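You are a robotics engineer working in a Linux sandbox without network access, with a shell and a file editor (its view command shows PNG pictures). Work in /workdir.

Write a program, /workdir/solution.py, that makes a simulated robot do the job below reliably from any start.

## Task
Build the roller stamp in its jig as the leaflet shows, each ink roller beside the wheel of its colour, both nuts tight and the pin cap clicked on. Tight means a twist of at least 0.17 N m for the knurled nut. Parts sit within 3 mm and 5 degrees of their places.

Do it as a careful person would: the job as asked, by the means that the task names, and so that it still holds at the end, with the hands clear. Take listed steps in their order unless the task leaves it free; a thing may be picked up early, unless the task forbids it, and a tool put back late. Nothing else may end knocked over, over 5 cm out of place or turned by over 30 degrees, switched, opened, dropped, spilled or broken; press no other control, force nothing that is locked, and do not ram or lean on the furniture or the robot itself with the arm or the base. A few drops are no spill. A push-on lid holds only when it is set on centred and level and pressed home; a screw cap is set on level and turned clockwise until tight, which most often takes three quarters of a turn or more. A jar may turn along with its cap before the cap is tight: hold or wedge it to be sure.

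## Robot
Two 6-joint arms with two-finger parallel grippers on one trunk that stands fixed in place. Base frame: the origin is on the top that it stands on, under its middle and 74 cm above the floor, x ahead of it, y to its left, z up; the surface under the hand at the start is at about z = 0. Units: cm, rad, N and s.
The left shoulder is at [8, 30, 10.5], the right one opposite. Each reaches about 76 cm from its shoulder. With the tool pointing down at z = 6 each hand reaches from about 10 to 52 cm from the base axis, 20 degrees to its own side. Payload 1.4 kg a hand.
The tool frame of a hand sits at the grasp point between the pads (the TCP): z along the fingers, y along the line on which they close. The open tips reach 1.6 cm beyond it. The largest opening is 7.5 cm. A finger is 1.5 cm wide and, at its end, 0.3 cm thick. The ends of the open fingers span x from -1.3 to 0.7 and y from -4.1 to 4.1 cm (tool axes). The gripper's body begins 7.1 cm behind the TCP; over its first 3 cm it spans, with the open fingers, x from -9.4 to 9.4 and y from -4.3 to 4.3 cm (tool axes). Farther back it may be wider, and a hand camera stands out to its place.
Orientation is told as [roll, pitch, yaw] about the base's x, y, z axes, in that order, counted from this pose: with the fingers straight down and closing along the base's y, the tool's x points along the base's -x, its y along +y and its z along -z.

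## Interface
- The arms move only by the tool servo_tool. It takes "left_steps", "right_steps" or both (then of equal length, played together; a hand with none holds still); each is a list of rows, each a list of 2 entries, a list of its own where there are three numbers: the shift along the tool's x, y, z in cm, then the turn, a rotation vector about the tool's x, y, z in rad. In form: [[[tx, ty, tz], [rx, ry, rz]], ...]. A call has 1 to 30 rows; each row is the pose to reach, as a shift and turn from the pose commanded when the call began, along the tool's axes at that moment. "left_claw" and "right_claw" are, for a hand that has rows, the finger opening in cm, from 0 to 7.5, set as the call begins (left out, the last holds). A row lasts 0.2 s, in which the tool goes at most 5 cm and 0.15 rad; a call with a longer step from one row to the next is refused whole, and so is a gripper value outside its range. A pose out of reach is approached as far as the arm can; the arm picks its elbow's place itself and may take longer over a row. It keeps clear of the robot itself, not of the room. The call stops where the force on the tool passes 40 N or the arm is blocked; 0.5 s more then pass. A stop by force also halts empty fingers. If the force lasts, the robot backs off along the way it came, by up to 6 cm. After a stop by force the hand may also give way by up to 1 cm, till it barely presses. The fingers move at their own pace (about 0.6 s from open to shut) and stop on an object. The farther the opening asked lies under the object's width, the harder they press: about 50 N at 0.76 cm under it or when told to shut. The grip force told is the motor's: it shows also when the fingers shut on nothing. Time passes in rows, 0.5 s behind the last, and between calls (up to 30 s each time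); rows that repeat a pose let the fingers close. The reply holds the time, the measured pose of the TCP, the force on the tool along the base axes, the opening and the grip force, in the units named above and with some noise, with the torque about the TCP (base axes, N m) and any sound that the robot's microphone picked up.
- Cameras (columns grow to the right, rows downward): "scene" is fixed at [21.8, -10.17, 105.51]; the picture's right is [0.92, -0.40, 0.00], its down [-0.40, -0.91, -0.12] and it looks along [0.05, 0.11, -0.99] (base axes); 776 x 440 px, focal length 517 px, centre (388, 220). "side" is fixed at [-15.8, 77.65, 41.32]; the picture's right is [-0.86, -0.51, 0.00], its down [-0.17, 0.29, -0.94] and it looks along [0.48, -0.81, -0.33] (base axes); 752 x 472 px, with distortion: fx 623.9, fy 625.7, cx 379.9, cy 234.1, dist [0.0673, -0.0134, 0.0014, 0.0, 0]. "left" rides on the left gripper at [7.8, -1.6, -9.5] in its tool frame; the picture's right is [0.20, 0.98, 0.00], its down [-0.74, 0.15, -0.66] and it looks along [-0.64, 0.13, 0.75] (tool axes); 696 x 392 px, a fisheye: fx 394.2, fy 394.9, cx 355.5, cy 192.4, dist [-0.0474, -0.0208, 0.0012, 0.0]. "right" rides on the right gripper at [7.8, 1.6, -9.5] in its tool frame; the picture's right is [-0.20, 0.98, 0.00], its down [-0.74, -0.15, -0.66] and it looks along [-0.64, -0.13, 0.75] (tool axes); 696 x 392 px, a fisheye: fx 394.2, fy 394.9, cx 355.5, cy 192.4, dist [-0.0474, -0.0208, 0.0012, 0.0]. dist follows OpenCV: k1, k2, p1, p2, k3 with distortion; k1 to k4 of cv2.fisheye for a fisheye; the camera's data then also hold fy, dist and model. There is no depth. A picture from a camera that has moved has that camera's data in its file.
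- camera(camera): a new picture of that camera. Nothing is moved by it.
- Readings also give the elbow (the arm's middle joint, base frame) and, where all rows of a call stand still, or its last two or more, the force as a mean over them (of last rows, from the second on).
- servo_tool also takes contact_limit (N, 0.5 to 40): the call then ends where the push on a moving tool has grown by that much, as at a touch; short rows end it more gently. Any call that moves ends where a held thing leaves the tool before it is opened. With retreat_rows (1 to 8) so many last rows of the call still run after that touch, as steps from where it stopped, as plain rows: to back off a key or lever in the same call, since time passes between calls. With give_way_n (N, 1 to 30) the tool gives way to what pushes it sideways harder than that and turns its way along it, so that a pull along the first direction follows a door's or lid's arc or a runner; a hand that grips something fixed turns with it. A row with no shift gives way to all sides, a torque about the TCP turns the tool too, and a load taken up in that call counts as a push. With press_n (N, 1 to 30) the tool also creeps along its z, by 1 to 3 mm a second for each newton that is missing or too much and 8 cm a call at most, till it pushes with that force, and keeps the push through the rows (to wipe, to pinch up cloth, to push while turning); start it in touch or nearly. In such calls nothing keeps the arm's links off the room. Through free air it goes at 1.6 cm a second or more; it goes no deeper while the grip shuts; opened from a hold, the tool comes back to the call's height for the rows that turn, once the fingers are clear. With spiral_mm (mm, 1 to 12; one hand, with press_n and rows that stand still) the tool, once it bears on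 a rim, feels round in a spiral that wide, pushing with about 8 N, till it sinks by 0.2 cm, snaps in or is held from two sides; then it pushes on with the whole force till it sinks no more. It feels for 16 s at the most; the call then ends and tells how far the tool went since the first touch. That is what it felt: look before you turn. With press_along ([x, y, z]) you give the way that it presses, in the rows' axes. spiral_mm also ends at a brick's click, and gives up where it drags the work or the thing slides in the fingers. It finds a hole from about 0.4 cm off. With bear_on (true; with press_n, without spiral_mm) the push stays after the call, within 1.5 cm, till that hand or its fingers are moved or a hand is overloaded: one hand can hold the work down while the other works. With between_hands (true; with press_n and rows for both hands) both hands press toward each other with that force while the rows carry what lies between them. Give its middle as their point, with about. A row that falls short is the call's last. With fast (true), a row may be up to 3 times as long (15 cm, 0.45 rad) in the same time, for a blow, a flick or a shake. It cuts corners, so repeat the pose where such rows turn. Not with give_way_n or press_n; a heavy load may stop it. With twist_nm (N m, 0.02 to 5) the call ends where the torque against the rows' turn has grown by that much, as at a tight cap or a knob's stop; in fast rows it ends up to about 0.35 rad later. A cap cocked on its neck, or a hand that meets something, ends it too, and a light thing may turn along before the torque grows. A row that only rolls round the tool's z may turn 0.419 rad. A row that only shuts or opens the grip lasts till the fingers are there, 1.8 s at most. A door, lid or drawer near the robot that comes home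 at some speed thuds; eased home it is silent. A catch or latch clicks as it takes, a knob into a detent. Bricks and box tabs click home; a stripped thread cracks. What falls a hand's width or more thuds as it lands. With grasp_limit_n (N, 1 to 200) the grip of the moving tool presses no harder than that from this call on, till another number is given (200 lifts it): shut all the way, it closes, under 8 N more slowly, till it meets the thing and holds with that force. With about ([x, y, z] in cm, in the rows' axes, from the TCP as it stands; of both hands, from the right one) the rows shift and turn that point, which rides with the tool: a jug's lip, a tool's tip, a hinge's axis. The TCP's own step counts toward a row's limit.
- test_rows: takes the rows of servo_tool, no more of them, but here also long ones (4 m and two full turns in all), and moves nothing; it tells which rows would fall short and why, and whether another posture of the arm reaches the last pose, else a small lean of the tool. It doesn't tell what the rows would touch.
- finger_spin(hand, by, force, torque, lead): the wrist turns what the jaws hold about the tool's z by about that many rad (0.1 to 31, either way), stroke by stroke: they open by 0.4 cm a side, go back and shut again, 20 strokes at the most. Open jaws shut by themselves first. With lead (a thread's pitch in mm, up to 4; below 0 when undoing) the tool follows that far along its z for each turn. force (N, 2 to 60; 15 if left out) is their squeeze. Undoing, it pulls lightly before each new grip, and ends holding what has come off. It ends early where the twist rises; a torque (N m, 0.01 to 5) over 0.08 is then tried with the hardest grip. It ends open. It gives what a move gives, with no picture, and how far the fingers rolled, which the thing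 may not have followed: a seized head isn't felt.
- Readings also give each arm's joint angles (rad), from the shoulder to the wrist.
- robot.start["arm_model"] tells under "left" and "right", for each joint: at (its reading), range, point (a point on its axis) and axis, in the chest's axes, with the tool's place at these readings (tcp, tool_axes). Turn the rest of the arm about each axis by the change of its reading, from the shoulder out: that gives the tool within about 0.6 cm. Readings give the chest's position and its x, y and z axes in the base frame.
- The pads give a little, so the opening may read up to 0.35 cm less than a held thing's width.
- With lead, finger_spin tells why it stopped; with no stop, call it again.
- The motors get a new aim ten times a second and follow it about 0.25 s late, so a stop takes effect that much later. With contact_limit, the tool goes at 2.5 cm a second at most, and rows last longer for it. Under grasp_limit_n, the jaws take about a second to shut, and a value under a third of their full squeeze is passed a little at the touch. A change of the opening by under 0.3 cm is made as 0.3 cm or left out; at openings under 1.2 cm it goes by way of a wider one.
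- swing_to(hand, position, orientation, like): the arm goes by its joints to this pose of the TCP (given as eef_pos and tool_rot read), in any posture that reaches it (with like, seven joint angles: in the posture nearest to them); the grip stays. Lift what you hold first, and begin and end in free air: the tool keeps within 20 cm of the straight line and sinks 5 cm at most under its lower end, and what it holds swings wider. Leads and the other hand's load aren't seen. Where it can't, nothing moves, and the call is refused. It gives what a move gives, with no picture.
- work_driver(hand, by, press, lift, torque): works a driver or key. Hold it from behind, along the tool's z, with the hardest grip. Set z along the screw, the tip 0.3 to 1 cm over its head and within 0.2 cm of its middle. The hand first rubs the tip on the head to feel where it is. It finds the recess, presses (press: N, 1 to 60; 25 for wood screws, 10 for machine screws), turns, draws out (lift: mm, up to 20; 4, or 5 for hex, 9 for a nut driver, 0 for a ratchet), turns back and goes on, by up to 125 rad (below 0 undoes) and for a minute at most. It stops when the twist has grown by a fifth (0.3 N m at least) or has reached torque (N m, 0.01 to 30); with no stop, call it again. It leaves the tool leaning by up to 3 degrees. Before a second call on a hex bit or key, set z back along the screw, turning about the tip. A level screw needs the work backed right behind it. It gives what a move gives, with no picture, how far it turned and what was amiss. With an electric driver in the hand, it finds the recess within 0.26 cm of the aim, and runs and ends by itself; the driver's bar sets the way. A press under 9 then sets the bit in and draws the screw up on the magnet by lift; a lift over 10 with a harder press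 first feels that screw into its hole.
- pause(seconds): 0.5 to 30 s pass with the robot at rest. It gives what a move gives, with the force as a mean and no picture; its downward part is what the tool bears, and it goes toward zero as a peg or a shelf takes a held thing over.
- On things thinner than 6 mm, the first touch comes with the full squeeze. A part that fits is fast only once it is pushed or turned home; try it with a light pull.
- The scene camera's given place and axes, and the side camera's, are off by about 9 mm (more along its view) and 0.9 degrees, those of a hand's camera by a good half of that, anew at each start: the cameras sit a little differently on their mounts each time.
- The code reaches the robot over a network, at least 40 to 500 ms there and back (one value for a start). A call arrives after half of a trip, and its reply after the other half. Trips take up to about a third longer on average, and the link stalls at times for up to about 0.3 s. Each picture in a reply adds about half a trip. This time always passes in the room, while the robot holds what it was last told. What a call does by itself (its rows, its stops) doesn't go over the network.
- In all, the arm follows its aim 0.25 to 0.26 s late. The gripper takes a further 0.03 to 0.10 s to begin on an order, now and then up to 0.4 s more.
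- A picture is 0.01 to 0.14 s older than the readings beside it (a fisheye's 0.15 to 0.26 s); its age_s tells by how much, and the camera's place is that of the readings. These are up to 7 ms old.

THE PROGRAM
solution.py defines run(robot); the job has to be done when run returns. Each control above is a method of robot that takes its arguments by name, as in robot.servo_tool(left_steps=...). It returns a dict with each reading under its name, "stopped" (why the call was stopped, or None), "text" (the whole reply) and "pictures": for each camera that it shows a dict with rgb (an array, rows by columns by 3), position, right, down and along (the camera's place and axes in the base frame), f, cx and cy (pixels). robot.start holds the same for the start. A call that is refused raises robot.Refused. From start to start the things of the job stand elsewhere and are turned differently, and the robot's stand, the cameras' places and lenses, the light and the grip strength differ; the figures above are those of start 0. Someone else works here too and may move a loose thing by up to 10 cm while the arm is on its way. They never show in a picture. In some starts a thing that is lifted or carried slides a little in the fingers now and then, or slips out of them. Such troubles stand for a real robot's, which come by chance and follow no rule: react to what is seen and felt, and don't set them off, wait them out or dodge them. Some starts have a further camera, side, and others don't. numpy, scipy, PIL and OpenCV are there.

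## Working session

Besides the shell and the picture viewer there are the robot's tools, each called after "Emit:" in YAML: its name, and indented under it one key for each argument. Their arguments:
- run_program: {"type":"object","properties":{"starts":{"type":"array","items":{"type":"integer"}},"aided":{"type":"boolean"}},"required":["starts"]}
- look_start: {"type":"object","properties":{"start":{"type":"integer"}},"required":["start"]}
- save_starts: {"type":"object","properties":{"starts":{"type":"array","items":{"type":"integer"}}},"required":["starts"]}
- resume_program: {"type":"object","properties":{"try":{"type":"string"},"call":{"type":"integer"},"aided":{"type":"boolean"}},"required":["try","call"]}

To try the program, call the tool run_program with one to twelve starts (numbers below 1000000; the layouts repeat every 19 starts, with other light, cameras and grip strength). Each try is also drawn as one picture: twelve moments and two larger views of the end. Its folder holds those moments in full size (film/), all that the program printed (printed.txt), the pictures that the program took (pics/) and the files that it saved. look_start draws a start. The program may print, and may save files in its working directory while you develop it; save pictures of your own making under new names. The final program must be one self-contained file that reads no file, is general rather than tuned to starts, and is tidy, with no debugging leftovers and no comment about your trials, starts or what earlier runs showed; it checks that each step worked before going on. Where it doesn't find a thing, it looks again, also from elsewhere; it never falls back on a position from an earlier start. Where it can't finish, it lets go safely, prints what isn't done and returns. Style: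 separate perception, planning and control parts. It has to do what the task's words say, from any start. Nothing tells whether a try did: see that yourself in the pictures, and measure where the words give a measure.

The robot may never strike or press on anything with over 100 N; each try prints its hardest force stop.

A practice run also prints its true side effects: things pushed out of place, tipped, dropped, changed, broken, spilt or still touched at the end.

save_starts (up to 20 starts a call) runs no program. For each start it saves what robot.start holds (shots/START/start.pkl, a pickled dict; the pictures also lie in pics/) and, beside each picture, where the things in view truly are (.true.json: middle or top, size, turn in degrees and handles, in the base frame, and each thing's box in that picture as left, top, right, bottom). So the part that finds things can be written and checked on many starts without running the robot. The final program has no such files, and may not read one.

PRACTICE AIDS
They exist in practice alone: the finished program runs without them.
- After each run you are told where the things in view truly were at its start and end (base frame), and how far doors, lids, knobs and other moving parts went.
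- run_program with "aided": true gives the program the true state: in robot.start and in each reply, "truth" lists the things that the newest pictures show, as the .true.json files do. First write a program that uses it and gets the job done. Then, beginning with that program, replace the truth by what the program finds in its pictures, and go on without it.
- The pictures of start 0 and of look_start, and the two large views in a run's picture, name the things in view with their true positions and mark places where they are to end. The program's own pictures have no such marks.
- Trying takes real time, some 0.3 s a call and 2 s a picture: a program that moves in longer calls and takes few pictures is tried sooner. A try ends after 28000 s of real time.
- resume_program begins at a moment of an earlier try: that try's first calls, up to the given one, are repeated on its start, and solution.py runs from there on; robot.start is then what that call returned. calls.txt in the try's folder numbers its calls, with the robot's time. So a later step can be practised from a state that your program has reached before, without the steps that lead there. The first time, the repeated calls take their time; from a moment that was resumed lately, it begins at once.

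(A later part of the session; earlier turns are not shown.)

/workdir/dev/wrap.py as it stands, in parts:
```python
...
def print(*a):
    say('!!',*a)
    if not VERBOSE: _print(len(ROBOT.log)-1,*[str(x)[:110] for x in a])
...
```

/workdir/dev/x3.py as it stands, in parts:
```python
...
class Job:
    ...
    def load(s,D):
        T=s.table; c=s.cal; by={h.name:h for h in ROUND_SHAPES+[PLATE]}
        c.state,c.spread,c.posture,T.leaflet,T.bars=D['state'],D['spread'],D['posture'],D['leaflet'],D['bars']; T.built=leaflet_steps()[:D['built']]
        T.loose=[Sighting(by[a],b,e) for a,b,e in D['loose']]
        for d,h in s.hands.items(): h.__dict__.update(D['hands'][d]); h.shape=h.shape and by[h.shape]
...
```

```bash
cd /workdir && sed -n 1470,2132p solution.py
```

```text
class Mishap(Exception):
    """Something didn't go as it should."""


class Arm:
    """Leads an arm along paths of true joint angles, with its friction and play allowed for."""

    FRICTION = np.array([8.0, 9.0, 20.0, 20.5, 17.5, 18.0]) / 1000
    DROOP = np.array([0.0, -3.5, -2.5, 0.0, 0.0, 0.0]) / 1000
    PLAY = np.array([3.0, 1.2, 0.0, 1.0, 1.0, 3.3]) / 1000

    def __init__(self, robot, side, calibration):
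        self.robot, self.side, self.calibration = robot, side, calibration
        self.nominal = calibration.nominal[side]
        self.way = np.zeros(6)
        self.read(robot.start)
        self.command = self.reading.copy()

    def call(self, control, **arguments):
        try:
            return getattr(self.robot, control)(**arguments)
        except self.robot.Refused as refusal:
            raise Mishap(f"the {self.side} arm refused a move: {refusal}") from refusal

    def read(self, reply):
        axes = Rotation.from_euler("xyz", reply[f"{self.side}_tool_rot"]).as_matrix() @ TOOL_DOWN
        self.reading = self.nominal.solve(pose(reply[f"{self.side}_eef_pos"], axes))[0]
        self.width = reply[f"{self.side}_width"]
        self.reply = reply

    @property
    def kinematics(self):
        return self.calibration.kinematics(self.side)

    @property
    def joints(self):
        return self.reading - self.PLAY * self.way + self.calibration.offsets(self.side, self.reading)

    @property
    def tool(self):
        return self.kinematics.forward(self.joints)

    def aim(self, joints, way):
        """The command that brings the joints to these angles, moving the given way."""
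        friction = self.FRICTION + np.eye(6)[1] * 0.0226 * abs(self.nominal.loads(joints)[1] + 0.03)
        reading = joints - self.calibration.offsets(self.side, joints - self.joints + self.reading)
        return np.clip(reading + way * (friction + self.PLAY) + self.DROOP, *self.nominal.limits.T)

    def follow(self, path, width=None, rest=1):
        """Goes through rows of joint angles; a joint that turns round is first wound up for it."""
        commands, last, way = [], self.joints, self.way
        for joints in path:
            turned = np.where(np.abs(joints - last) > 0.0012, np.sign(joints - last), way)
            if not commands and (turned != way).any():
                commands.append(np.where(turned != way, self.aim(last, turned), self.command))
            way, last = turned, np.where(np.abs(joints - last) > 0.0012, joints, last)
            commands.append(self.aim(joints, way))
        self.way = way
        self.send(commands + commands[-1:] * rest, width)

    def send(self, commands, width=None, **options):
        """Sends joint commands as rows of tool poses."""
        rows, last = [], self.command
        for command in commands:
            step = pose_step(self.nominal.forward(last), self.nominal.forward(command))
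            count = int(max(np.linalg.norm(step[:3]) / 4.5, np.linalg.norm(step[3:]) / 0.135)) + 1
            rows += list(np.linspace(last, command, count + 1)[1:])
            last = command
        for first in range(0, len(rows), 30):
            origin = self.nominal.forward(self.command)
            steps = [pose_step(origin, self.nominal.forward(row)).reshape(2, 3).tolist() for row in rows[first:first + 30]]
            claw = {} if width is None else {f"{self.side}_claw": float(np.clip(width, 0, 7.5))}
            self.read(self.call("servo_tool", **{f"{self.side}_steps": steps}, **claw, **options))
            self.command = rows[first:first + 30][-1]
            if self.reply["stopped"]:
                self.command = self.reading.copy()
                raise Mishap(self.reply["stopped"])
            if f"{self.side} hand out of reach" in self.reply["text"]:
                self.command = self.reading.copy()
                self.anchor()
                raise Mishap(f"the {self.side} hand can't get where it should")

    def anchor(self):
        """Commands an absolute pose, so that the rows' starting point is known."""
        self.command = np.clip(self.command, *(self.nominal.limits + [0.02, -0.02]).T)
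        target = self.nominal.forward(self.command)
        angles = Rotation.from_matrix(target[:3, :3] @ TOOL_DOWN).as_euler("xyz")
        self.read(self.call("swing_to", hand=self.side, position=target[:3, 3].tolist(), orientation=angles.tolist(),
                            like=np.insert(self.command, 2, 0.0).tolist()))

    def grip(self, width, **options):
        self.send([self.command], width, **options)

    def look(self):
        view = View(self.robot.camera(camera=self.side)["pictures"][self.side])
        told = self.nominal.solve(view.camera.told @ inverse(camera_mount(self.side)))[0]
        view.side, view.width, view.joints = self.side, self.width, told - self.PLAY * self.way
        self.reading = told
        self.calibration.place(view)
        return view


# ======================================================================================
# Control: what a hand does with the parts
# ======================================================================================

class Hand(Arm):
    """An arm that knows the table: it travels round things, lands exactly and measures what it sees."""

    STIFFNESS = np.array([60.0, 60.0, 60.0, 40.0, 10.0, 10.0])
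    FULL_GRIP, FIRM_GRIP, LIGHT_GRIP = 200, 42, 10
    SNUG, TIGHT = 0.12, 0.27

    # Where to aim beside a rod, in turn, while a part doesn't go on: x, y and (for the plate) yaw.
    SEARCH = ((0, 0, 0), (0, 0, 0), (-0.13, 0, 0), (0.13, 0, 0), (0, 0.13, 0.012), (0, -0.13, -0.012),
              (-0.3, 0, 0), (0.3, 0, 0), (-0.15, 0.26, 0), (-0.15, -0.26, 0), (0.15, 0.26, 0), (0.15, -0.26, 0))

    def __init__(self, robot, side, table):
        super().__init__(robot, side, table.calibration)
        self.table = table
        self.mount_views = 0
        self.shape = self.held = self.origin = None
        self.way_out = None
        self.on_rod = False
        self.torques = []

    # ---- Moving ----

    def joints_for(self, tool):
        return self.kinematics.solve(tool)[0]

    def travel(self, joints, width=None):
        spheres = hand_spheres(self.side, round(max(self.width, width or 0.0), 1))
        if self.shape:
            spheres = np.vstack([spheres, load_spheres(self.shape, self.held)])
        self.follow(route(self.kinematics, self.joints, joints, spheres, self.table.obstacles(self.side)), width, rest=0)

    def fold(self):
        """Goes to the parking place without knowing the table: up, in, and round at that height."""
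        lifted = self.joints + [0, -0.35, 0, 0, 0, 0]
        corners = [self.joints, lifted, np.r_[lifted[0], PARKED[1:]], PARKED]
        self.follow(joint_path(corners))
        self.anchor()

    def park(self):
        if np.abs(self.joints - PARKED).max() > 0.1:
            self.travel(PARKED)
            self.anchor()

    def slide(self, tool, pace=0.8, rest=1):
        """Goes straight to a pose, by `pace` cm a row."""
        shift = (self.tool - tool)[:3, 3]
        shares = np.linspace(1, 0, int(np.linalg.norm(shift) / pace) + 2)[1:]
        self.follow(self.joints_for(np.array([shifted(tool, shift * share) for share in shares])), rest=rest)

    def land(self, tool, width=None, slant=0.0):
        """Comes down to a pose with every joint already moving the way that it goes on from there."""
        joints = self.joints_for(tool)
        onward = joints - self.joints_for(raised(tool, 0.8, slant))
        way = np.where(np.abs(onward) > 0.002, np.sign(onward), 1.0)
        start = joints - way * np.maximum(np.abs(onward), 0.012)
        if np.abs(start - self.joints).max() > 0.06:
            self.travel(start, width)
        else:
            self.follow([start], width, rest=0)
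        self.follow(np.linspace(start, joints, 3)[1:])
        if np.linalg.norm((self.tool - tool)[:3, 3]) > 1.2:
            raise Mishap(f"something holds up the {self.side} hand")
        self.command = self.command + 0.6 * np.clip(self.joints - joints, -0.01, 0.01)

    def rise(self):
        """Goes back up from between the things that it has reached into."""
        way_out, self.way_out = self.way_out, None
        if way_out is not None:
            self.slide(way_out, 1.2, rest=0)

    # ---- Looking ----

    def look(self):
        view = super().look()
        if self.mount_views < 4 and self.shape is None and self.way_out is None:
            self.mount_views += self.calibration.learn_mount(view)
        return view

    def own_solids(self, view):
        """The fingers, and what they hold, in the base frame as a picture of this hand has them."""
        solids = finger_solids(self.width) + (moved(self.shape.solids, self.held) if self.shape else [])
        return moved(solids, view.pose @ inverse(self.calibration.mount(self.side)), False)

    def beside_jig(self, view):
        """What may hide the jig or show behind it, in the camera's axes."""
        return moved(self.own_solids(view) + self.table.fixtures() + self.table.hulls(), inverse(view.pose))

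    def measure_jig(self, view, step=None):
        """Whether the stamp shows as it should; with a step, the height of that part is measured too."""
        return self.calibration.learn_jig(view, self.table.stamp(step), self.beside_jig(view), step)

    def measure_part(self, view, part):
        """The part in its exact place; None if its outline doesn't show where it's expected."""
        around = self.own_solids(view) + self.table.structures() + self.table.hulls([part])
        exact = self.calibration.learn_part(view, part, moved(around, inverse(view.pose)))
        if exact is None:
            return None
        self.table.replace(part, part := part._replace(pose=exact))
        return part

    def measure_load(self, view):
        """Finds how the load sits in the fingers, and that it still does."""
        if not self.holds():
            raise Mishap(f"the {self.shape.name} is not in the fingers")
        mount = self.calibration.mount(self.side)
        around = moved(self.table.structures() + self.table.hulls(), inverse(view.pose))
        held, support = fit_load(view, self.shape, self.held, mount, moved(finger_solids(self.width), inverse(mount)) + around)
        if support < 0.3:
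            raise Mishap(f"the {self.shape.name} does not sit in the fingers as it should")
        self.held = held

    def holds(self):
        return self.shape is not None and -0.45 < self.width - 2 * self.shape.radius < 0.25

    def judge(self, view, step):
        """Whether a picture shows the step's part on its rod; None if it can't tell."""
        solids = moved(step.shape.mounted, self.calibration.frame() @ pose((0, step.y, step.rest)))
        gain = presence(view, solids, self.own_solids(view) + self.table.structures() + self.table.hulls())
        return None if gain is None or abs(gain) < 0.1 else bool(gain > 0)

    # ---- Taking parts and setting them down ----

    def confirm(self, part):
        """The part as a close look finds it."""
        view = self.look()
        self.table.survey(view, self.own_solids(view))
        near = [other for other in self.table.parts(part.shape) if apart(other.pose, part.pose) < 2.0]
        exact = self.measure_part(view, max(near, key=self.table.credit, default=part))
        if exact is None:
            self.table.doubted.append(part)
            raise Mishap(f"the {part.shape.name} is not where it was seen")
        return exact

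    def squeeze(self, shape, force):
        """Closes on a part. The fingers aren't told to shut, as they would flick away a part that slips."""
        self.grip(2 * shape.radius - 0.8, grasp_limit_n=force)

    def take(self, pick):
        shape, clear, tried = pick.part.shape, headroom(pick.part.shape), list(self.table.tried)
        self.table.tried.append(pick)
        self.land(plan_first_look(self.kinematics, pick, self.table.obstacles(self.side)), pick.opening, pick.slant)
        part = self.confirm(pick.part)
        picks = plan_picks(self.kinematics, self.side, pick.tilt, part, self.table.obstacles(self.side, [part]), tried)
        if not picks:
            raise Mishap(f"there is no room to take the {shape.name}")
        self.table.tried[-1] = pick = min(picks, key=lambda other: other.cost + 5 * abs(wrap(other.yaw - pick.yaw)))
        self.land(raised(grasp(part, pick.tilt, pick.yaw), clear + 0.6, pick.slant), pick.opening, pick.slant)
        part = self.measure_part(self.look(), part) or part
        tool = grasp(part, pick.tilt, pick.yaw)
        if apart(over := raised(tool, clear + 0.6, pick.slant), self.tool) > 0.08:
            self.land(over, slant=pick.slant)
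        self.way_out = raised(tool, clear + 1.4, pick.slant)
        self.slide(tool, 0.5, rest=2)
        short = (self.tool - tool)[2, 3]
        bearing = self.reply[f"{self.side}_mean force"][2] > 4.5
        if short > (0.4 if bearing else 0.9):
            raise Mishap(f"the fingers met something beside the {shape.name}")
        if short > 0.12 and not bearing:
            self.send([self.aim(self.joints_for(shifted(tool, -UP * 0.6 * short)), self.way)] * 2)
        for force in (self.LIGHT_GRIP, 22, self.FULL_GRIP):
            self.squeeze(shape, force)
        self.shape, self.held = shape, inverse(self.tool) @ part.pose
        self.held[1, 3] = 0.0
        if not self.holds():
            self.release()
            raise Mishap(f"the fingers did not close on the {shape.name}")
        self.table.replace(part)
        self.table.taken += 1
        self.origin = pick._replace(part=part)
        self.slide(raised(tool, 3.0, pick.slant), 1.0)
        self.way_out, meant = None, self.held
        self.measure_load(self.look())
        if np.linalg.norm(((inverse(self.held) - inverse(meant)) @ [*TIP, 1])[:2]) > 0.55:
            raise Mishap(f"the {shape.name} has slid to the fingers' edge")

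    def release(self):
        self.grip(2 * self.shape.radius + 0.8)
        self.shape, self.on_rod = None, False

    def set_down(self, way):
        """Stands the load on the table, as the reverse of a pick."""
        axes = grasp(way.part, way.tilt, way.yaw)[:3, :3] @ self.held[:3, :3]
        tool = flat_pose(*way.part.pose[:2, 3], heading(axes), way.part.pose[2, 3]) @ inverse(self.held)
        self.land(raised(tool, 3.0, way.slant), slant=way.slant)
        self.way_out = raised(tool, headroom(self.shape) + 1.5, way.slant)
        self.slide(tool, 0.5, rest=2)
        self.release()
        self.table.loose.append(way.part)
        self.rise()

    def withdraw(self):
        """Lets go of what it holds where that is safe, and parks."""
        if self.holds() and not self.on_rod:
            self.rise()
            self.set_down(self.origin)
        if self.shape or self.width < 1.0 or self.reply[f"{self.side}_grip_force"] > 2.0:
            self.grip(max(self.width + 0.8, 3.0))
        self.shape, self.on_rod = None, False
< truncated lines 305-332 >
...measure_jig(view):
                break
        else:
            raise Mishap("the stamp does not show as it should")
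        for _ in range(3):
            self.land(self.over(step, place.yaw, step.top + 0.4, beside))
            if np.linalg.norm(self.load_offset(step)[:2] - beside[:2]) < 0.07:
                break

    def thread(self, step):
        """Brings the load onto its rod, and returns the way that it's placed."""
        place = self.choose_place(step)
        depth = 0.3 if step.shape is NUT else min(1.2, step.top - step.seat + 0.1)
        for beside in self.SEARCH:
            self.hover(step, place, beside)
            self.way_out = self.over(step, place.yaw, step.top + 1.5)
            self.slide(self.over(step, place.yaw, step.top - depth, beside), 0.3, rest=2)
            self.calibration.expect_frame_moved()
            if step.shape is NUT or self.load_offset(step)[2] < -0.5 * depth:
                self.on_rod = True
                return place
            self.rise()
        raise Mishap(f"the {step.shape.name} does not go onto its rod")

    def mount(self, step):
        """Puts the load on its rod and lets go; tells whether a picture shows it there (None: unsure)."""
        place = self.thread(step)
        if step.shape is NUT:
            self.pinch(NUT, self.LIGHT_GRIP)
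            self.turn(step, (place.yaw, place.yaw - place.sweep), step.top - 0.3)
            place = place._replace(yaw=place.yaw - place.sweep)
        elif step.shape is not CAP:
            self.slide(self.over(step, place.yaw, place.release + 0.05), 0.7, rest=2)
        self.way_out = self.over(step, place.yaw, step.top + 1.5)
        self.release()
        self.slide(shifted(self.tool, UP * 1.5), 1.0)
        view = self.look()
        self.measure_jig(view, step)
        self.rise()
        return self.judge(view, step)

    def turn(self, step, corners, height=None, rest=1):
        """Swings the tool round a rod, from yaw to yaw."""
        yaws = joint_path(np.array(corners)[:, None], 0.12)[:, 0]
        self.follow(self.joints_for(np.array([self.over(step, yaw, height or step.seat) for yaw in yaws])), rest=rest)

    def straddle(self, step, tilt, margin):
        """Brings the open fingers round a part that is on its rod."""
        self.held = inverse(shifted(hold(step.shape, tilt, 0.0), UP * 0.08))
        place = self.choose_place(step)
        self.land(self.over(step, place.yaw, step.top + 1.5), 2 * (step.shape.radius + margin))
        if not self.measure_jig(self.look(), step):
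            raise Mishap("the stamp does not show as it should")
        self.land(self.over(step, place.yaw, step.top + 1.2))
        self.way_out = self.over(step, place.yaw, step.top + 1.5)
        self.slide(self.over(step, place.yaw, step.seat), 0.5)
        return place

    def nudge(self, step, yaw, by):
        """Turns clockwise by a little and returns the twist against that (N m): what the last joint feels
        beyond what it usually does."""
        self.turn(step, (yaw, yaw - by), rest=2)
        along = self.tool[:3, 2]
        self.torques.append(along @ self.reply[f"{self.side}_torque"] / along[2])
        return self.torques[-1] - np.percentile(self.torques, 40)

    def pinch(self, shape, force):
        """Grips a part on its rod."""
        self.squeeze(shape, force)
        if abs(self.width - 2 * shape.radius) > 0.45:
            raise Mishap(f"the {shape.name} is not on its rod")

    def wrench(self, step, yaw, end):
        """One stroke with a firm grip; returns the yaw reached and whether the nut is tight. A seated nut creeps
        out of pads that slip round it, so the steps are short and the grip is renewed while the nut resists."""
        self.pinch(NUT, self.FIRM_GRIP)
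        twist, strained = 0.0, 0
        while twist < self.SNUG and yaw > end + 0.4:
            yaw, twist = yaw - 0.14, self.nudge(step, yaw, 0.14)
        while (strained or twist >= self.SNUG) and twist < self.TIGHT and yaw > end + 0.05:
            if (strained := strained + 1) % 5 == 0:
                self.grip(2 * NUT.radius + 0.8)
                self.pinch(NUT, self.FIRM_GRIP)
            yaw, twist = yaw - 0.05, self.nudge(step, yaw, 0.05)
        return yaw, twist >= self.TIGHT

    def tighten(self, step, tilt):
        """Runs a nut down stroke by stroke; while it's far from its seat with a light grip, which also rights it."""
        place = self.straddle(step, tilt, 0.9)
        start, end, opening = place.yaw - 0.08, place.yaw - place.sweep, 2 * NUT.radius + 1.2
        loose = (self.calibration.part_height() - step.seat - 0.27) * 2 * np.pi / THREAD_PITCH
        level, turned, self.torques = self.over(step, start, step.seat)[2, 3], 0.0, []
        for k in range(4):
            self.nudge(step, place.yaw - 0.02 * k, 0.02)
        while True:
            if turned + start - end < loose:
                self.pinch(NUT, self.LIGHT_GRIP)
                self.turn(step, (start, yaw := end))
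            else:
                yaw, tight = self.wrench(step, start, end)
                if tight:
                    break
            if (turned := turned + start - yaw) > 50:
                raise Mishap("the nut does not get tight")
            self.grip(opening)
            self.turn(step, (yaw, place.yaw, start))
            self.held = self.held @ pose(UP * 0.5 * min(self.tool[2, 3] - level + 0.05, 0.0))
        self.send([self.reading] * 2)
        self.grip(opening)
        self.way_out = shifted(self.tool, UP * 2.2)
        self.rise()
        self.calibration.expect_frame_moved()
        if self.measure_jig(self.look(), step) and self.calibration.part_height() > step.seat + 0.42:
            raise Mishap("the nut has stuck above the side plate")

    def shove(self, way):
        """Pushes the stamp along the jig with the fingertips, until they have come to where its end belongs."""
        tool = self.calibration.frame() @ way.tool
        self.land(above := raised(tool, 10.0, SHOVE_SLANT), SHOVE_OPENING, SHOVE_SLANT)
        self.way_out = above
        self.slide(tool)
        self.measure_jig(self.look())
        self.slide(tool := self.calibration.frame() @ way.tool)
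        onward = -np.sign(way.tool[1, 3]) * self.calibration.jig()[:3, 1]
        place = shifted(self.calibration.jig() @ way.tool, onward * SHOVE_GAP)
        for beyond in np.arange(0.0, 1.6, 0.25):
            self.slide(shifted(place, onward * beyond), 0.2, rest=2)
            if (self.tool - place)[:3, 3] @ onward > 0.1:
                break
        self.slide(tool, 0.4)
        self.rise()

    def click(self, step, tilt):
        """Pushes the cap straight down, harder and harder, until it's heard to snap."""
        self.straddle(step, tilt, 0.4)
        self.pinch(CAP, self.FULL_GRIP)
        base, heard = self.command, ""
        lever = jacobian(lambda joints: (self.kinematics.forward(joints) @ self.held)[2, 3] / 100, self.joints)
        for force in range(6, 34, 3):
            pushing = base - lever * force / self.STIFFNESS
            self.send([*np.linspace(self.command, pushing, 3)[1:], pushing, pushing])
            heard = self.reply.get("heard") or ""
            if "snap" in heard:
                break
        self.send(np.linspace(self.command, base, 6)[1:])
        self.grip(2 * CAP.radius + 0.8)
        self.rise()
        if "snap" not in heard:
            raise Mishap("the pin cap does not click on")


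# ======================================================================================
# The job
# ======================================================================================

class Job:
    """Goes through the leaflet's steps; after a mishap it withdraws, looks again and tries anew."""

    TRIES = 10

    def __init__(self, robot):
        self.robot = robot
        self.calibration = Calibration(robot.start)
        self.table = Table(self.calibration)
        self.hands = {side: Hand(robot, side, self.table) for side in SIDES}
        self.scene_pose = None
        self.unsure = False

    def use(self, side=None):
        """Parks the other hand, or both."""
        for hand in self.hands.values():
            if hand.side != side:
                hand.park()
        return self.hands.get(side)

    def arm_solids(self):
        return [solid for hand in self.hands.values() for solid in arm_solids(hand.kinematics, hand.joints)]

    def scene_view(self):
        self.use()
        view = View(self.robot.camera(camera="scene")["pictures"]["scene"])
        view.pose = view.pose if self.scene_pose is None else self.scene_pose
        return view

    def hand_views(self, plan):
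        """Each hand with its pictures from the tool poses that plan(hand) gives."""
        for hand in self.hands.values():
            for tool in plan(hand):
                self.use(hand.side).land(tool, 7.5)
                yield hand, hand.look()

    def lookouts(self):
        return self.hand_views(lambda hand: plan_lookouts(hand.kinematics, hand.side, self.table.obstacles(hand.side)))

    def jig_views(self):
        return self.hand_views(lambda hand: plan_jig_views(hand.kinematics, hand.side, self.calibration.jig(),
                                                           self.table.obstacles(hand.side)))

    def get_bearings(self):
        """Finds the jig, and measures the hands and all cameras against it."""
        for hand in self.hands.values():
            hand.fold()
        scene = self.scene_view()
        views = chain([scene], (view for _, view in self.lookouts()))
        rough = next((jig for jig in map(find_jig, views) if jig is not None), None)
        if rough is None:
            raise Mishap("the jig is nowhere to be seen")
        self.calibration.expect_jig(rough)
        self.map_table(scene)
        measured = 0
        for hand, view in self.jig_views():
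            measured += hand.measure_jig(view)
            if measured == 2:
                self.calibration.orient_jig(view, hand.beside_jig(view))
        if measured < 2:
            raise Mishap("the jig can't be measured")
        self.scene_pose = scene.pose = fit_camera(scene, moved(BOARD + FRAME, self.calibration.frame()))
        self.use()
        self.map_table(scene)

    def map_table(self, scene):
        self.table.leaflet, self.table.bars, self.table.loose = find_leaflet(scene, self.calibration.jig()), None, []
        self.table.survey(scene, self.arm_solids())

    def look_for(self, shape):
        """Looks over the table, also with the hands while a part is missing; returns the scene picture.
        The tall grip is always looked for, as it may stand in the arms' way."""
        scene, shapes = self.scene_view(), (shape, GRIP)
        seen = self.table.survey(scene, self.arm_solids())
        if self.table.lacks(shapes):
            for hand, view in self.lookouts():
                self.table.survey(view, hand.own_solids(view))
                if not self.table.lacks(shapes):
                    break
            self.table.keep(self.table.loose + seen)
        return scene

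    def is_mounted(self, step):
        for hand, view in self.jig_views():
            hand.measure_jig(view)
            verdict = hand.judge(view, step)
            if verdict is not None:
                return verdict
        return None

    def fetch(self, step):
        """The hand that has taken the step's part, in a grasp with which it can mount it."""
        for _ in range(3):
            scene = self.look_for(step.shape)
            pick, way = Planner(self.table, step).choose(plan_spots(self.table, scene, step.shape))
            if pick is None:
                break
            hand = self.use(pick.side)
            hand.take(pick)
            if way is None:
                return hand
            hand.set_down(way)
        raise Mishap(f"no {step.shape.name} can be taken to its rod")

    def mount(self, step):
        if not (self.unsure and self.is_mounted(step)):
            self.unsure = False
            hand = self.fetch(step)
            self.unsure = True
            if not hand.mount(step) and self.is_mounted(step) is False:
                raise Mishap(f"the {step.shape.name} is not in its place")
        self.unsure = False
        self.table.built.append(step)

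    def tighten(self, step):
        side, tilt = Planner(self.table, step).regrasp()
        self.use(side).tighten(step, tilt)

    def frame_slant(self):
        self.calibration.expect_frame_askew()
        for count, (hand, view) in enumerate(self.jig_views()):
            hand.measure_jig(view)
            rise, lean, doubt = self.calibration.frame_slant()
            if count and doubt < 0.05:
                return rise, lean
        raise Mishap("the stamp does not show as it should")

    def seat(self):
        """Wrenching can leave the frame on top of a stop of its jig; from an end stop it can be pushed off."""
        rise, lean = self.frame_slant()
        if np.hypot(rise, lean) > 0.26:
            end = next(step for step in STEPS if step.y == (AXLE if rise > 0 else POST).y)
            ways = [way for side, hand in self.hands.items()
                    for way in plan_shoves(hand.kinematics, side, self.calibration.frame(), end, self.table.obstacles(side))]
            if ways and abs(lean) < 0.2:
                way = min(ways, key=COST)
                self.use(way.side).shove(way)
            raise Mishap("the frame has ridden up on a stop")
        self.calibration.expect_frame_seated()

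    def click(self, step):
        side, tilt = Planner(self.table, step).regrasp()
        self.use(side).click(step, tilt)

    def tasks(self):
        """What there is to do, each with its name."""
        tasks = [("finding the jig", self.get_bearings)]
        for step in STEPS:
            tasks.append((f"mounting the {step.shape.name}", partial(self.mount, step)))
            if step.shape is NUT:
                tasks += [("tightening the nut", partial(self.tighten, step)), ("seating the frame", self.seat)]
        return tasks + [("clicking on the pin cap", partial(self.click, STEPS[-1]))]

    def withdraw(self):
        """Whether both hands got clear and empty."""
        return all([self.attempt(f"withdrawing the {hand.side} hand", hand.withdraw, lambda: True) for hand in self.hands.values()])

    def attempt(self, name, task, recover):
        """Whether a task gets done, with a recovery after each mishap."""
        for _ in range(self.TRIES):
            try:
                task()
                return True
            except Mishap as mishap:
                print(f"{name}: {mishap}")
                if not recover():
                    break
        return False


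def run(robot):
    job = Job(robot)
    tasks = job.tasks()
    while tasks and job.attempt(*tasks[0], job.withdraw):
        del tasks[0]
    job.withdraw()
    print("Not done: " + ", ".join(name for name, _ in tasks) if tasks else "The stamp is built.")
```

```bash
cd /workdir && cat > dev/ends_scene.py <<'EOF'
import sys,glob,cv2,numpy as np,json,re
ims=[]
where={'222':(34,23),'417':(34,33),'901':(29,-2),'549':(29,-2),'257':(34,8),'353':(34,13)}
for a in sys.argv[2:]:
    k,x,y=a.split(','); where[k]=(float(x),float(y))
for d in sorted(glob.glob(f'/workdir/runs/{sys.argv[1]}_*')):
    n=d.split('start')[1]
    im=cv2.imread(sorted(glob.glob(d+'/film/*.png'))[-1])
    c=json.load(open(sorted(glob.glob(d+'/pics/*scene.json'))[0]))
    p=np.array([*where.get(n,(34,3)),10.0])-c['position']
    z=p@c['along']; s=640/(2*c['cx'])
    u=320+s*c['f']*(p@c['right'])/z; v=200+s*c['f']*(p@c['down'])/z
    crop=cv2.getRectSubPix(im,(106,96),(float(u),float(v)))
    crop=cv2.resize(crop,(320,290),interpolation=cv2.INTER_CUBIC)
    cv2.putText(crop,n,(5,20),0,0.7,(255,0,255),2); ims.append(crop)
while len(ims)%4: ims.append(ims[0]*0)
cv2.imwrite('/tmp/b.png',np.vstack([np.hstack(ims[i:i+4]) for i in range(0,len(ims),4)]))
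EOF
python dev/ends_scene.py 045
```

```text
(no output)
```

View /tmp/b.png

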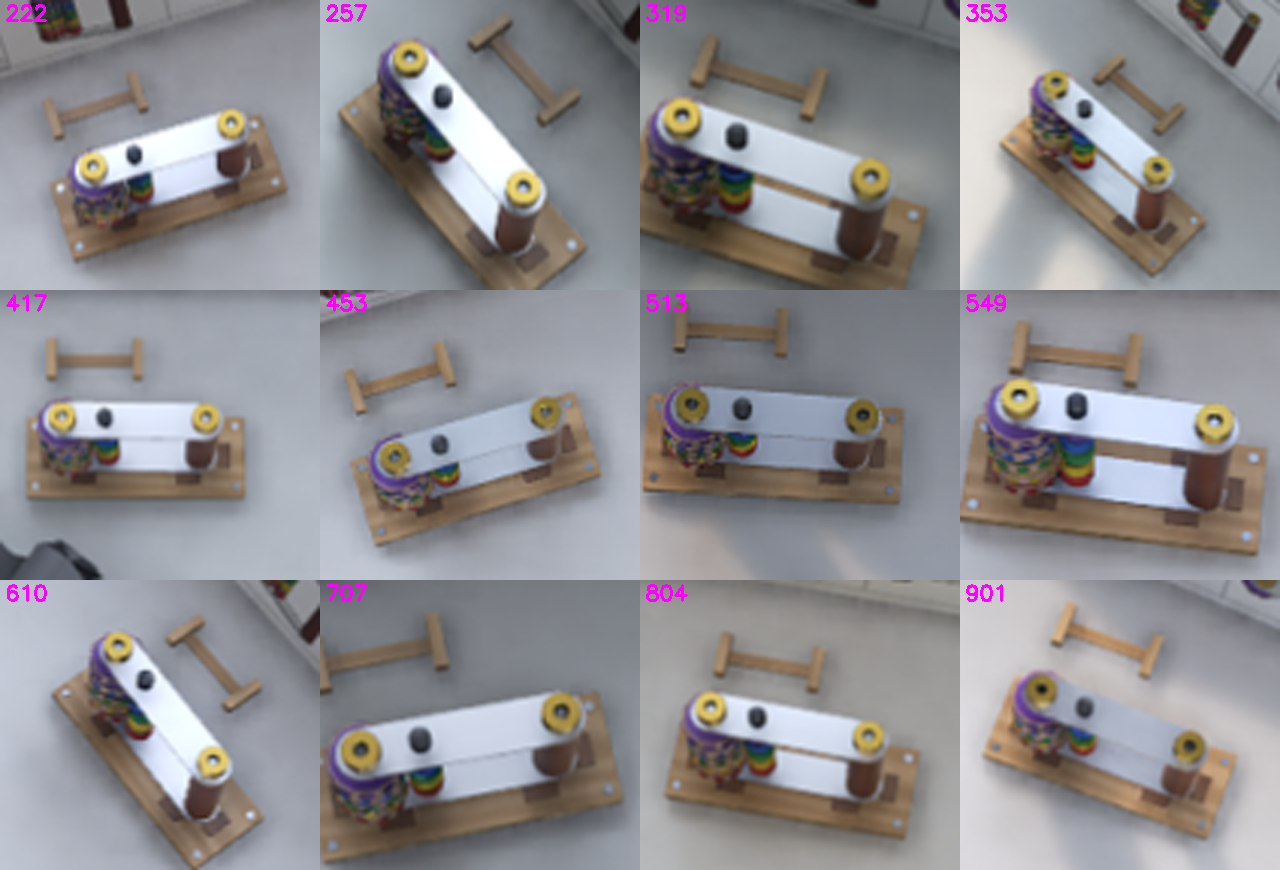

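```bash
cd /workdir && cat > dev/sheet.py <<'EOF'
import sys,glob,cv2,numpy as np
d=f'/workdir/runs/{sys.argv[1]}'; a,b=int(sys.argv[2]),int(sys.argv[3]); cols=int(sys.argv[4]) if len(sys.argv)>4 else 5
fs=sorted(glob.glob(d+'/pics/*.png'),key=lambda x:int(x.split('/')[-1].split('_')[0]))
fs=[f for f in fs if a<=int(f.split('/')[-1].split('_')[0])<=b]
w=1500//cols; h=w*392//696
ims=[]
for f in fs:
    im=cv2.resize(cv2.imread(f),(w,h),interpolation=cv2.INTER_AREA); cv2.putText(im,f.split('/')[-1][:-4],(4,14),0,0.5,(255,0,255),1); ims.append(im)
while len(ims)%cols: ims.append(ims[0]*0)
cv2.imwrite(sys.argv[5] if len(sys.argv)>5 else '/tmp/a.png',np.vstack([np.hstack(ims[i:i+cols]) for i in range(0,len(ims),cols)]))
print(len(fs))
EOF
ls runs/045_start453/pics | grep png | sort -n | tr '\n' ' ' | cut -c1-3500; echo; ls runs/045_start257/pics | grep png | sort -n | tr '\n' ' ' | cut -c1-2000; cat runs/045_start453/printed.txt; head -5 runs/045_start453/calls.txt
```

```text
000_left.png 000_right.png 000_scene.png 000_side.png 007_scene.png 011_left.png 015_left.png 019_left.png 023_left.png 030_right.png 034_right.png 038_right.png 042_right.png 046_scene.png 050_left.png 054_left.png 058_left.png 062_left.png 066_left.png 069_left.png 079_left.png 083_left.png 096_left.png 101_scene.png 104_left.png 108_left.png 111_left.png 115_left.png 119_left.png 122_left.png 131_left.png 141_scene.png 144_left.png 148_left.png 151_left.png 154_left.png 158_left.png 161_left.png 173_scene.png 176_left.png 179_left.png 183_left.png 186_left.png 190_left.png 193_left.png 201_left.png 205_left.png 216_left.png 221_scene.png 224_left.png 227_left.png 230_left.png 234_left.png 237_left.png 240_left.png 247_left.png 250_left.png 261_left.png 266_scene.png 269_left.png 272_left.png 275_left.png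 278_left.png 282_left.png 285_left.png 294_left.png 297_left.png 305_left.png 309_scene.png 312_left.png 315_left.png 318_left.png 321_left.png 325_left.png 328_left.png 333_right.png 339_left.png 342_left.png 350_left.png 353_left.png 365_left.png 369_scene.png 373_left.png 376_left.png 382_left.png 386_left.png 393_left.png 397_scene.png 400_left.png 403_left.png 411_left.png 414_left.png 422_left.png 426_scene.png 430_right.png 433_right.png 441_right.png 444_right.png 456_right.png 467_right.png 471_scene.png 474_left.png 477_left.png 483_left.png 486_left.png 497_left.png 503_scene.png 506_right.png 509_right.png 517_right.png 521_right.png 533_right.png 537_scene.png 540_left.png 543_left.png 546_left.png 549_left.png 552_left.png 555_left.png 560_right.png 564_right.png 567_right.png 573_right.png 576_right.png 585_right.png 589_scene.png 592_right.png 595_right.png 603_right.png 606_right.png 617_right.png 622_scene.png 626_left.png 629_left.png 637_left.png 640_left.png 649_left.png 653_left.png 657_scene.png 661_left.png 664_left.png 672_left.png 675_left.png 684_left.png 688_scene.png 691_right.png 694_right.png 702_right.png 705_right.png 716_right.png 720_scene.png 723_left.png 726_left.png 734_left.png 737_left.png 748_left.png 752_scene.png 755_left.png 758_left.png 770_scene.png 773_left.png 776_left.png 785_left.png 789_left.png 799_left.png 804_left.png 938_left.png 941_left.png 944_left.png 947_scene.png 950_right.png 953_right.png 959_right.png 962_right.png 974_right.png 979_right.png 1173_right.png 1179_left.png 1182_left.png 1185_scene.png 1189_left.png 1192_left.png 1198_left.png 1201_left.png 1211_left.png 1215_left.png 

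000_left.png 000_right.png 000_scene.png 000_side.png 007_scene.png 011_left.png 015_left.png 019_left.png 023_left.png 030_right.png 034_right.png 038_right.png 042_right.png 046_scene.png 050_left.png 054_left.png 061_left.png 065_left.png 076_left.png 081_scene.png 085_left.png 088_left.png 095_left.png 099_left.png 107_left.png 112_scene.png 115_left.png 119_left.png 128_left.png 133_left.png 141_left.png 145_scene.png 149_left.png 152_left.png 161_left.png 164_left.png 176_left.png 182_scene.png 185_left.png 188_left.png 197_left.png 200_left.png 212_left.png 217_scene.png 221_left.png 224_left.png 233_left.png 236_left.png 240_left.png 243_left.png 255_left.png 258_scene.png 262_right.png 265_right.png 274_right.png 277_right.png 287_right.png 291_scene.png 294_left.png 297_left.png 305_left.png 309_left.png 320_left.png 324_scene.png 327_left.png 330_left.png 333_left.png 337_left.png 340_left.png 346_left.png 354_scene.png 357_left.png 360_left.png 363_left.png 367_left.png 370_scene.png 373_left.png 376_left.png 379_left.png 385_right.png 389_scene.png 392_left.png 395_left.png 398_left.png 401_left.png 404_left.png 407_scene.png 410_left.png 413_left.png 416_left.png 419_left.png 422_left.png 427_scene.png 430_left.png 433_left.png 436_left.png 439_left.png 442_left.png 445_left.png 451_right.png 454_right.png 457_right.png 460_right.png 463_right.png 466_right.png 471_left.png 475_left.png 484_left.png 487_left.png 498_left.png 503_scene.png 506_left.png 509_left.png 515_left.png 519_left.png 526_left.png 531_scene.png 534_right.png 537_right.png 545_right.png 548_right.png 555_right.png 559_scene.png 563_left.png 566_left.png 574_left.png 577_left.png 586_left.png 591_left.png 594_scene.png 597_right.png 600_right.png 608_right.png 612_right.png 619_right.png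 623_scene.png 627_left.png 630_left.png 638_left.png 641_left.png 648_left.png 652_left.png 655_scene.png 659_left.png 662_left.png 670_left.png 673_left.png 680_left.png 684_scene.png 687_right.png
mounting the spacer: the spacer has slid to the fingers' edge
mounting the spacer: the left hand can't get where it should
withdrawing the left hand: the left hand can't get where it should
mounting the nut: stopped in row 6 (left hand): the held thing left the tool; the commanded pose is now the measured one
The stamp is built.
1 6.5 s servo_tool
2 7.4 s swing_to
3 13.9 s servo_tool
4 14.8 s swing_to
5 15.0 s camera
```

```bash
cd /workdir && python dev/sheet.py 045_start453 748 805 4 /tmp/a.png; python dev/sheet.py 045_start257 324 500 6 /tmp/b.png
```

```text
11
47
```

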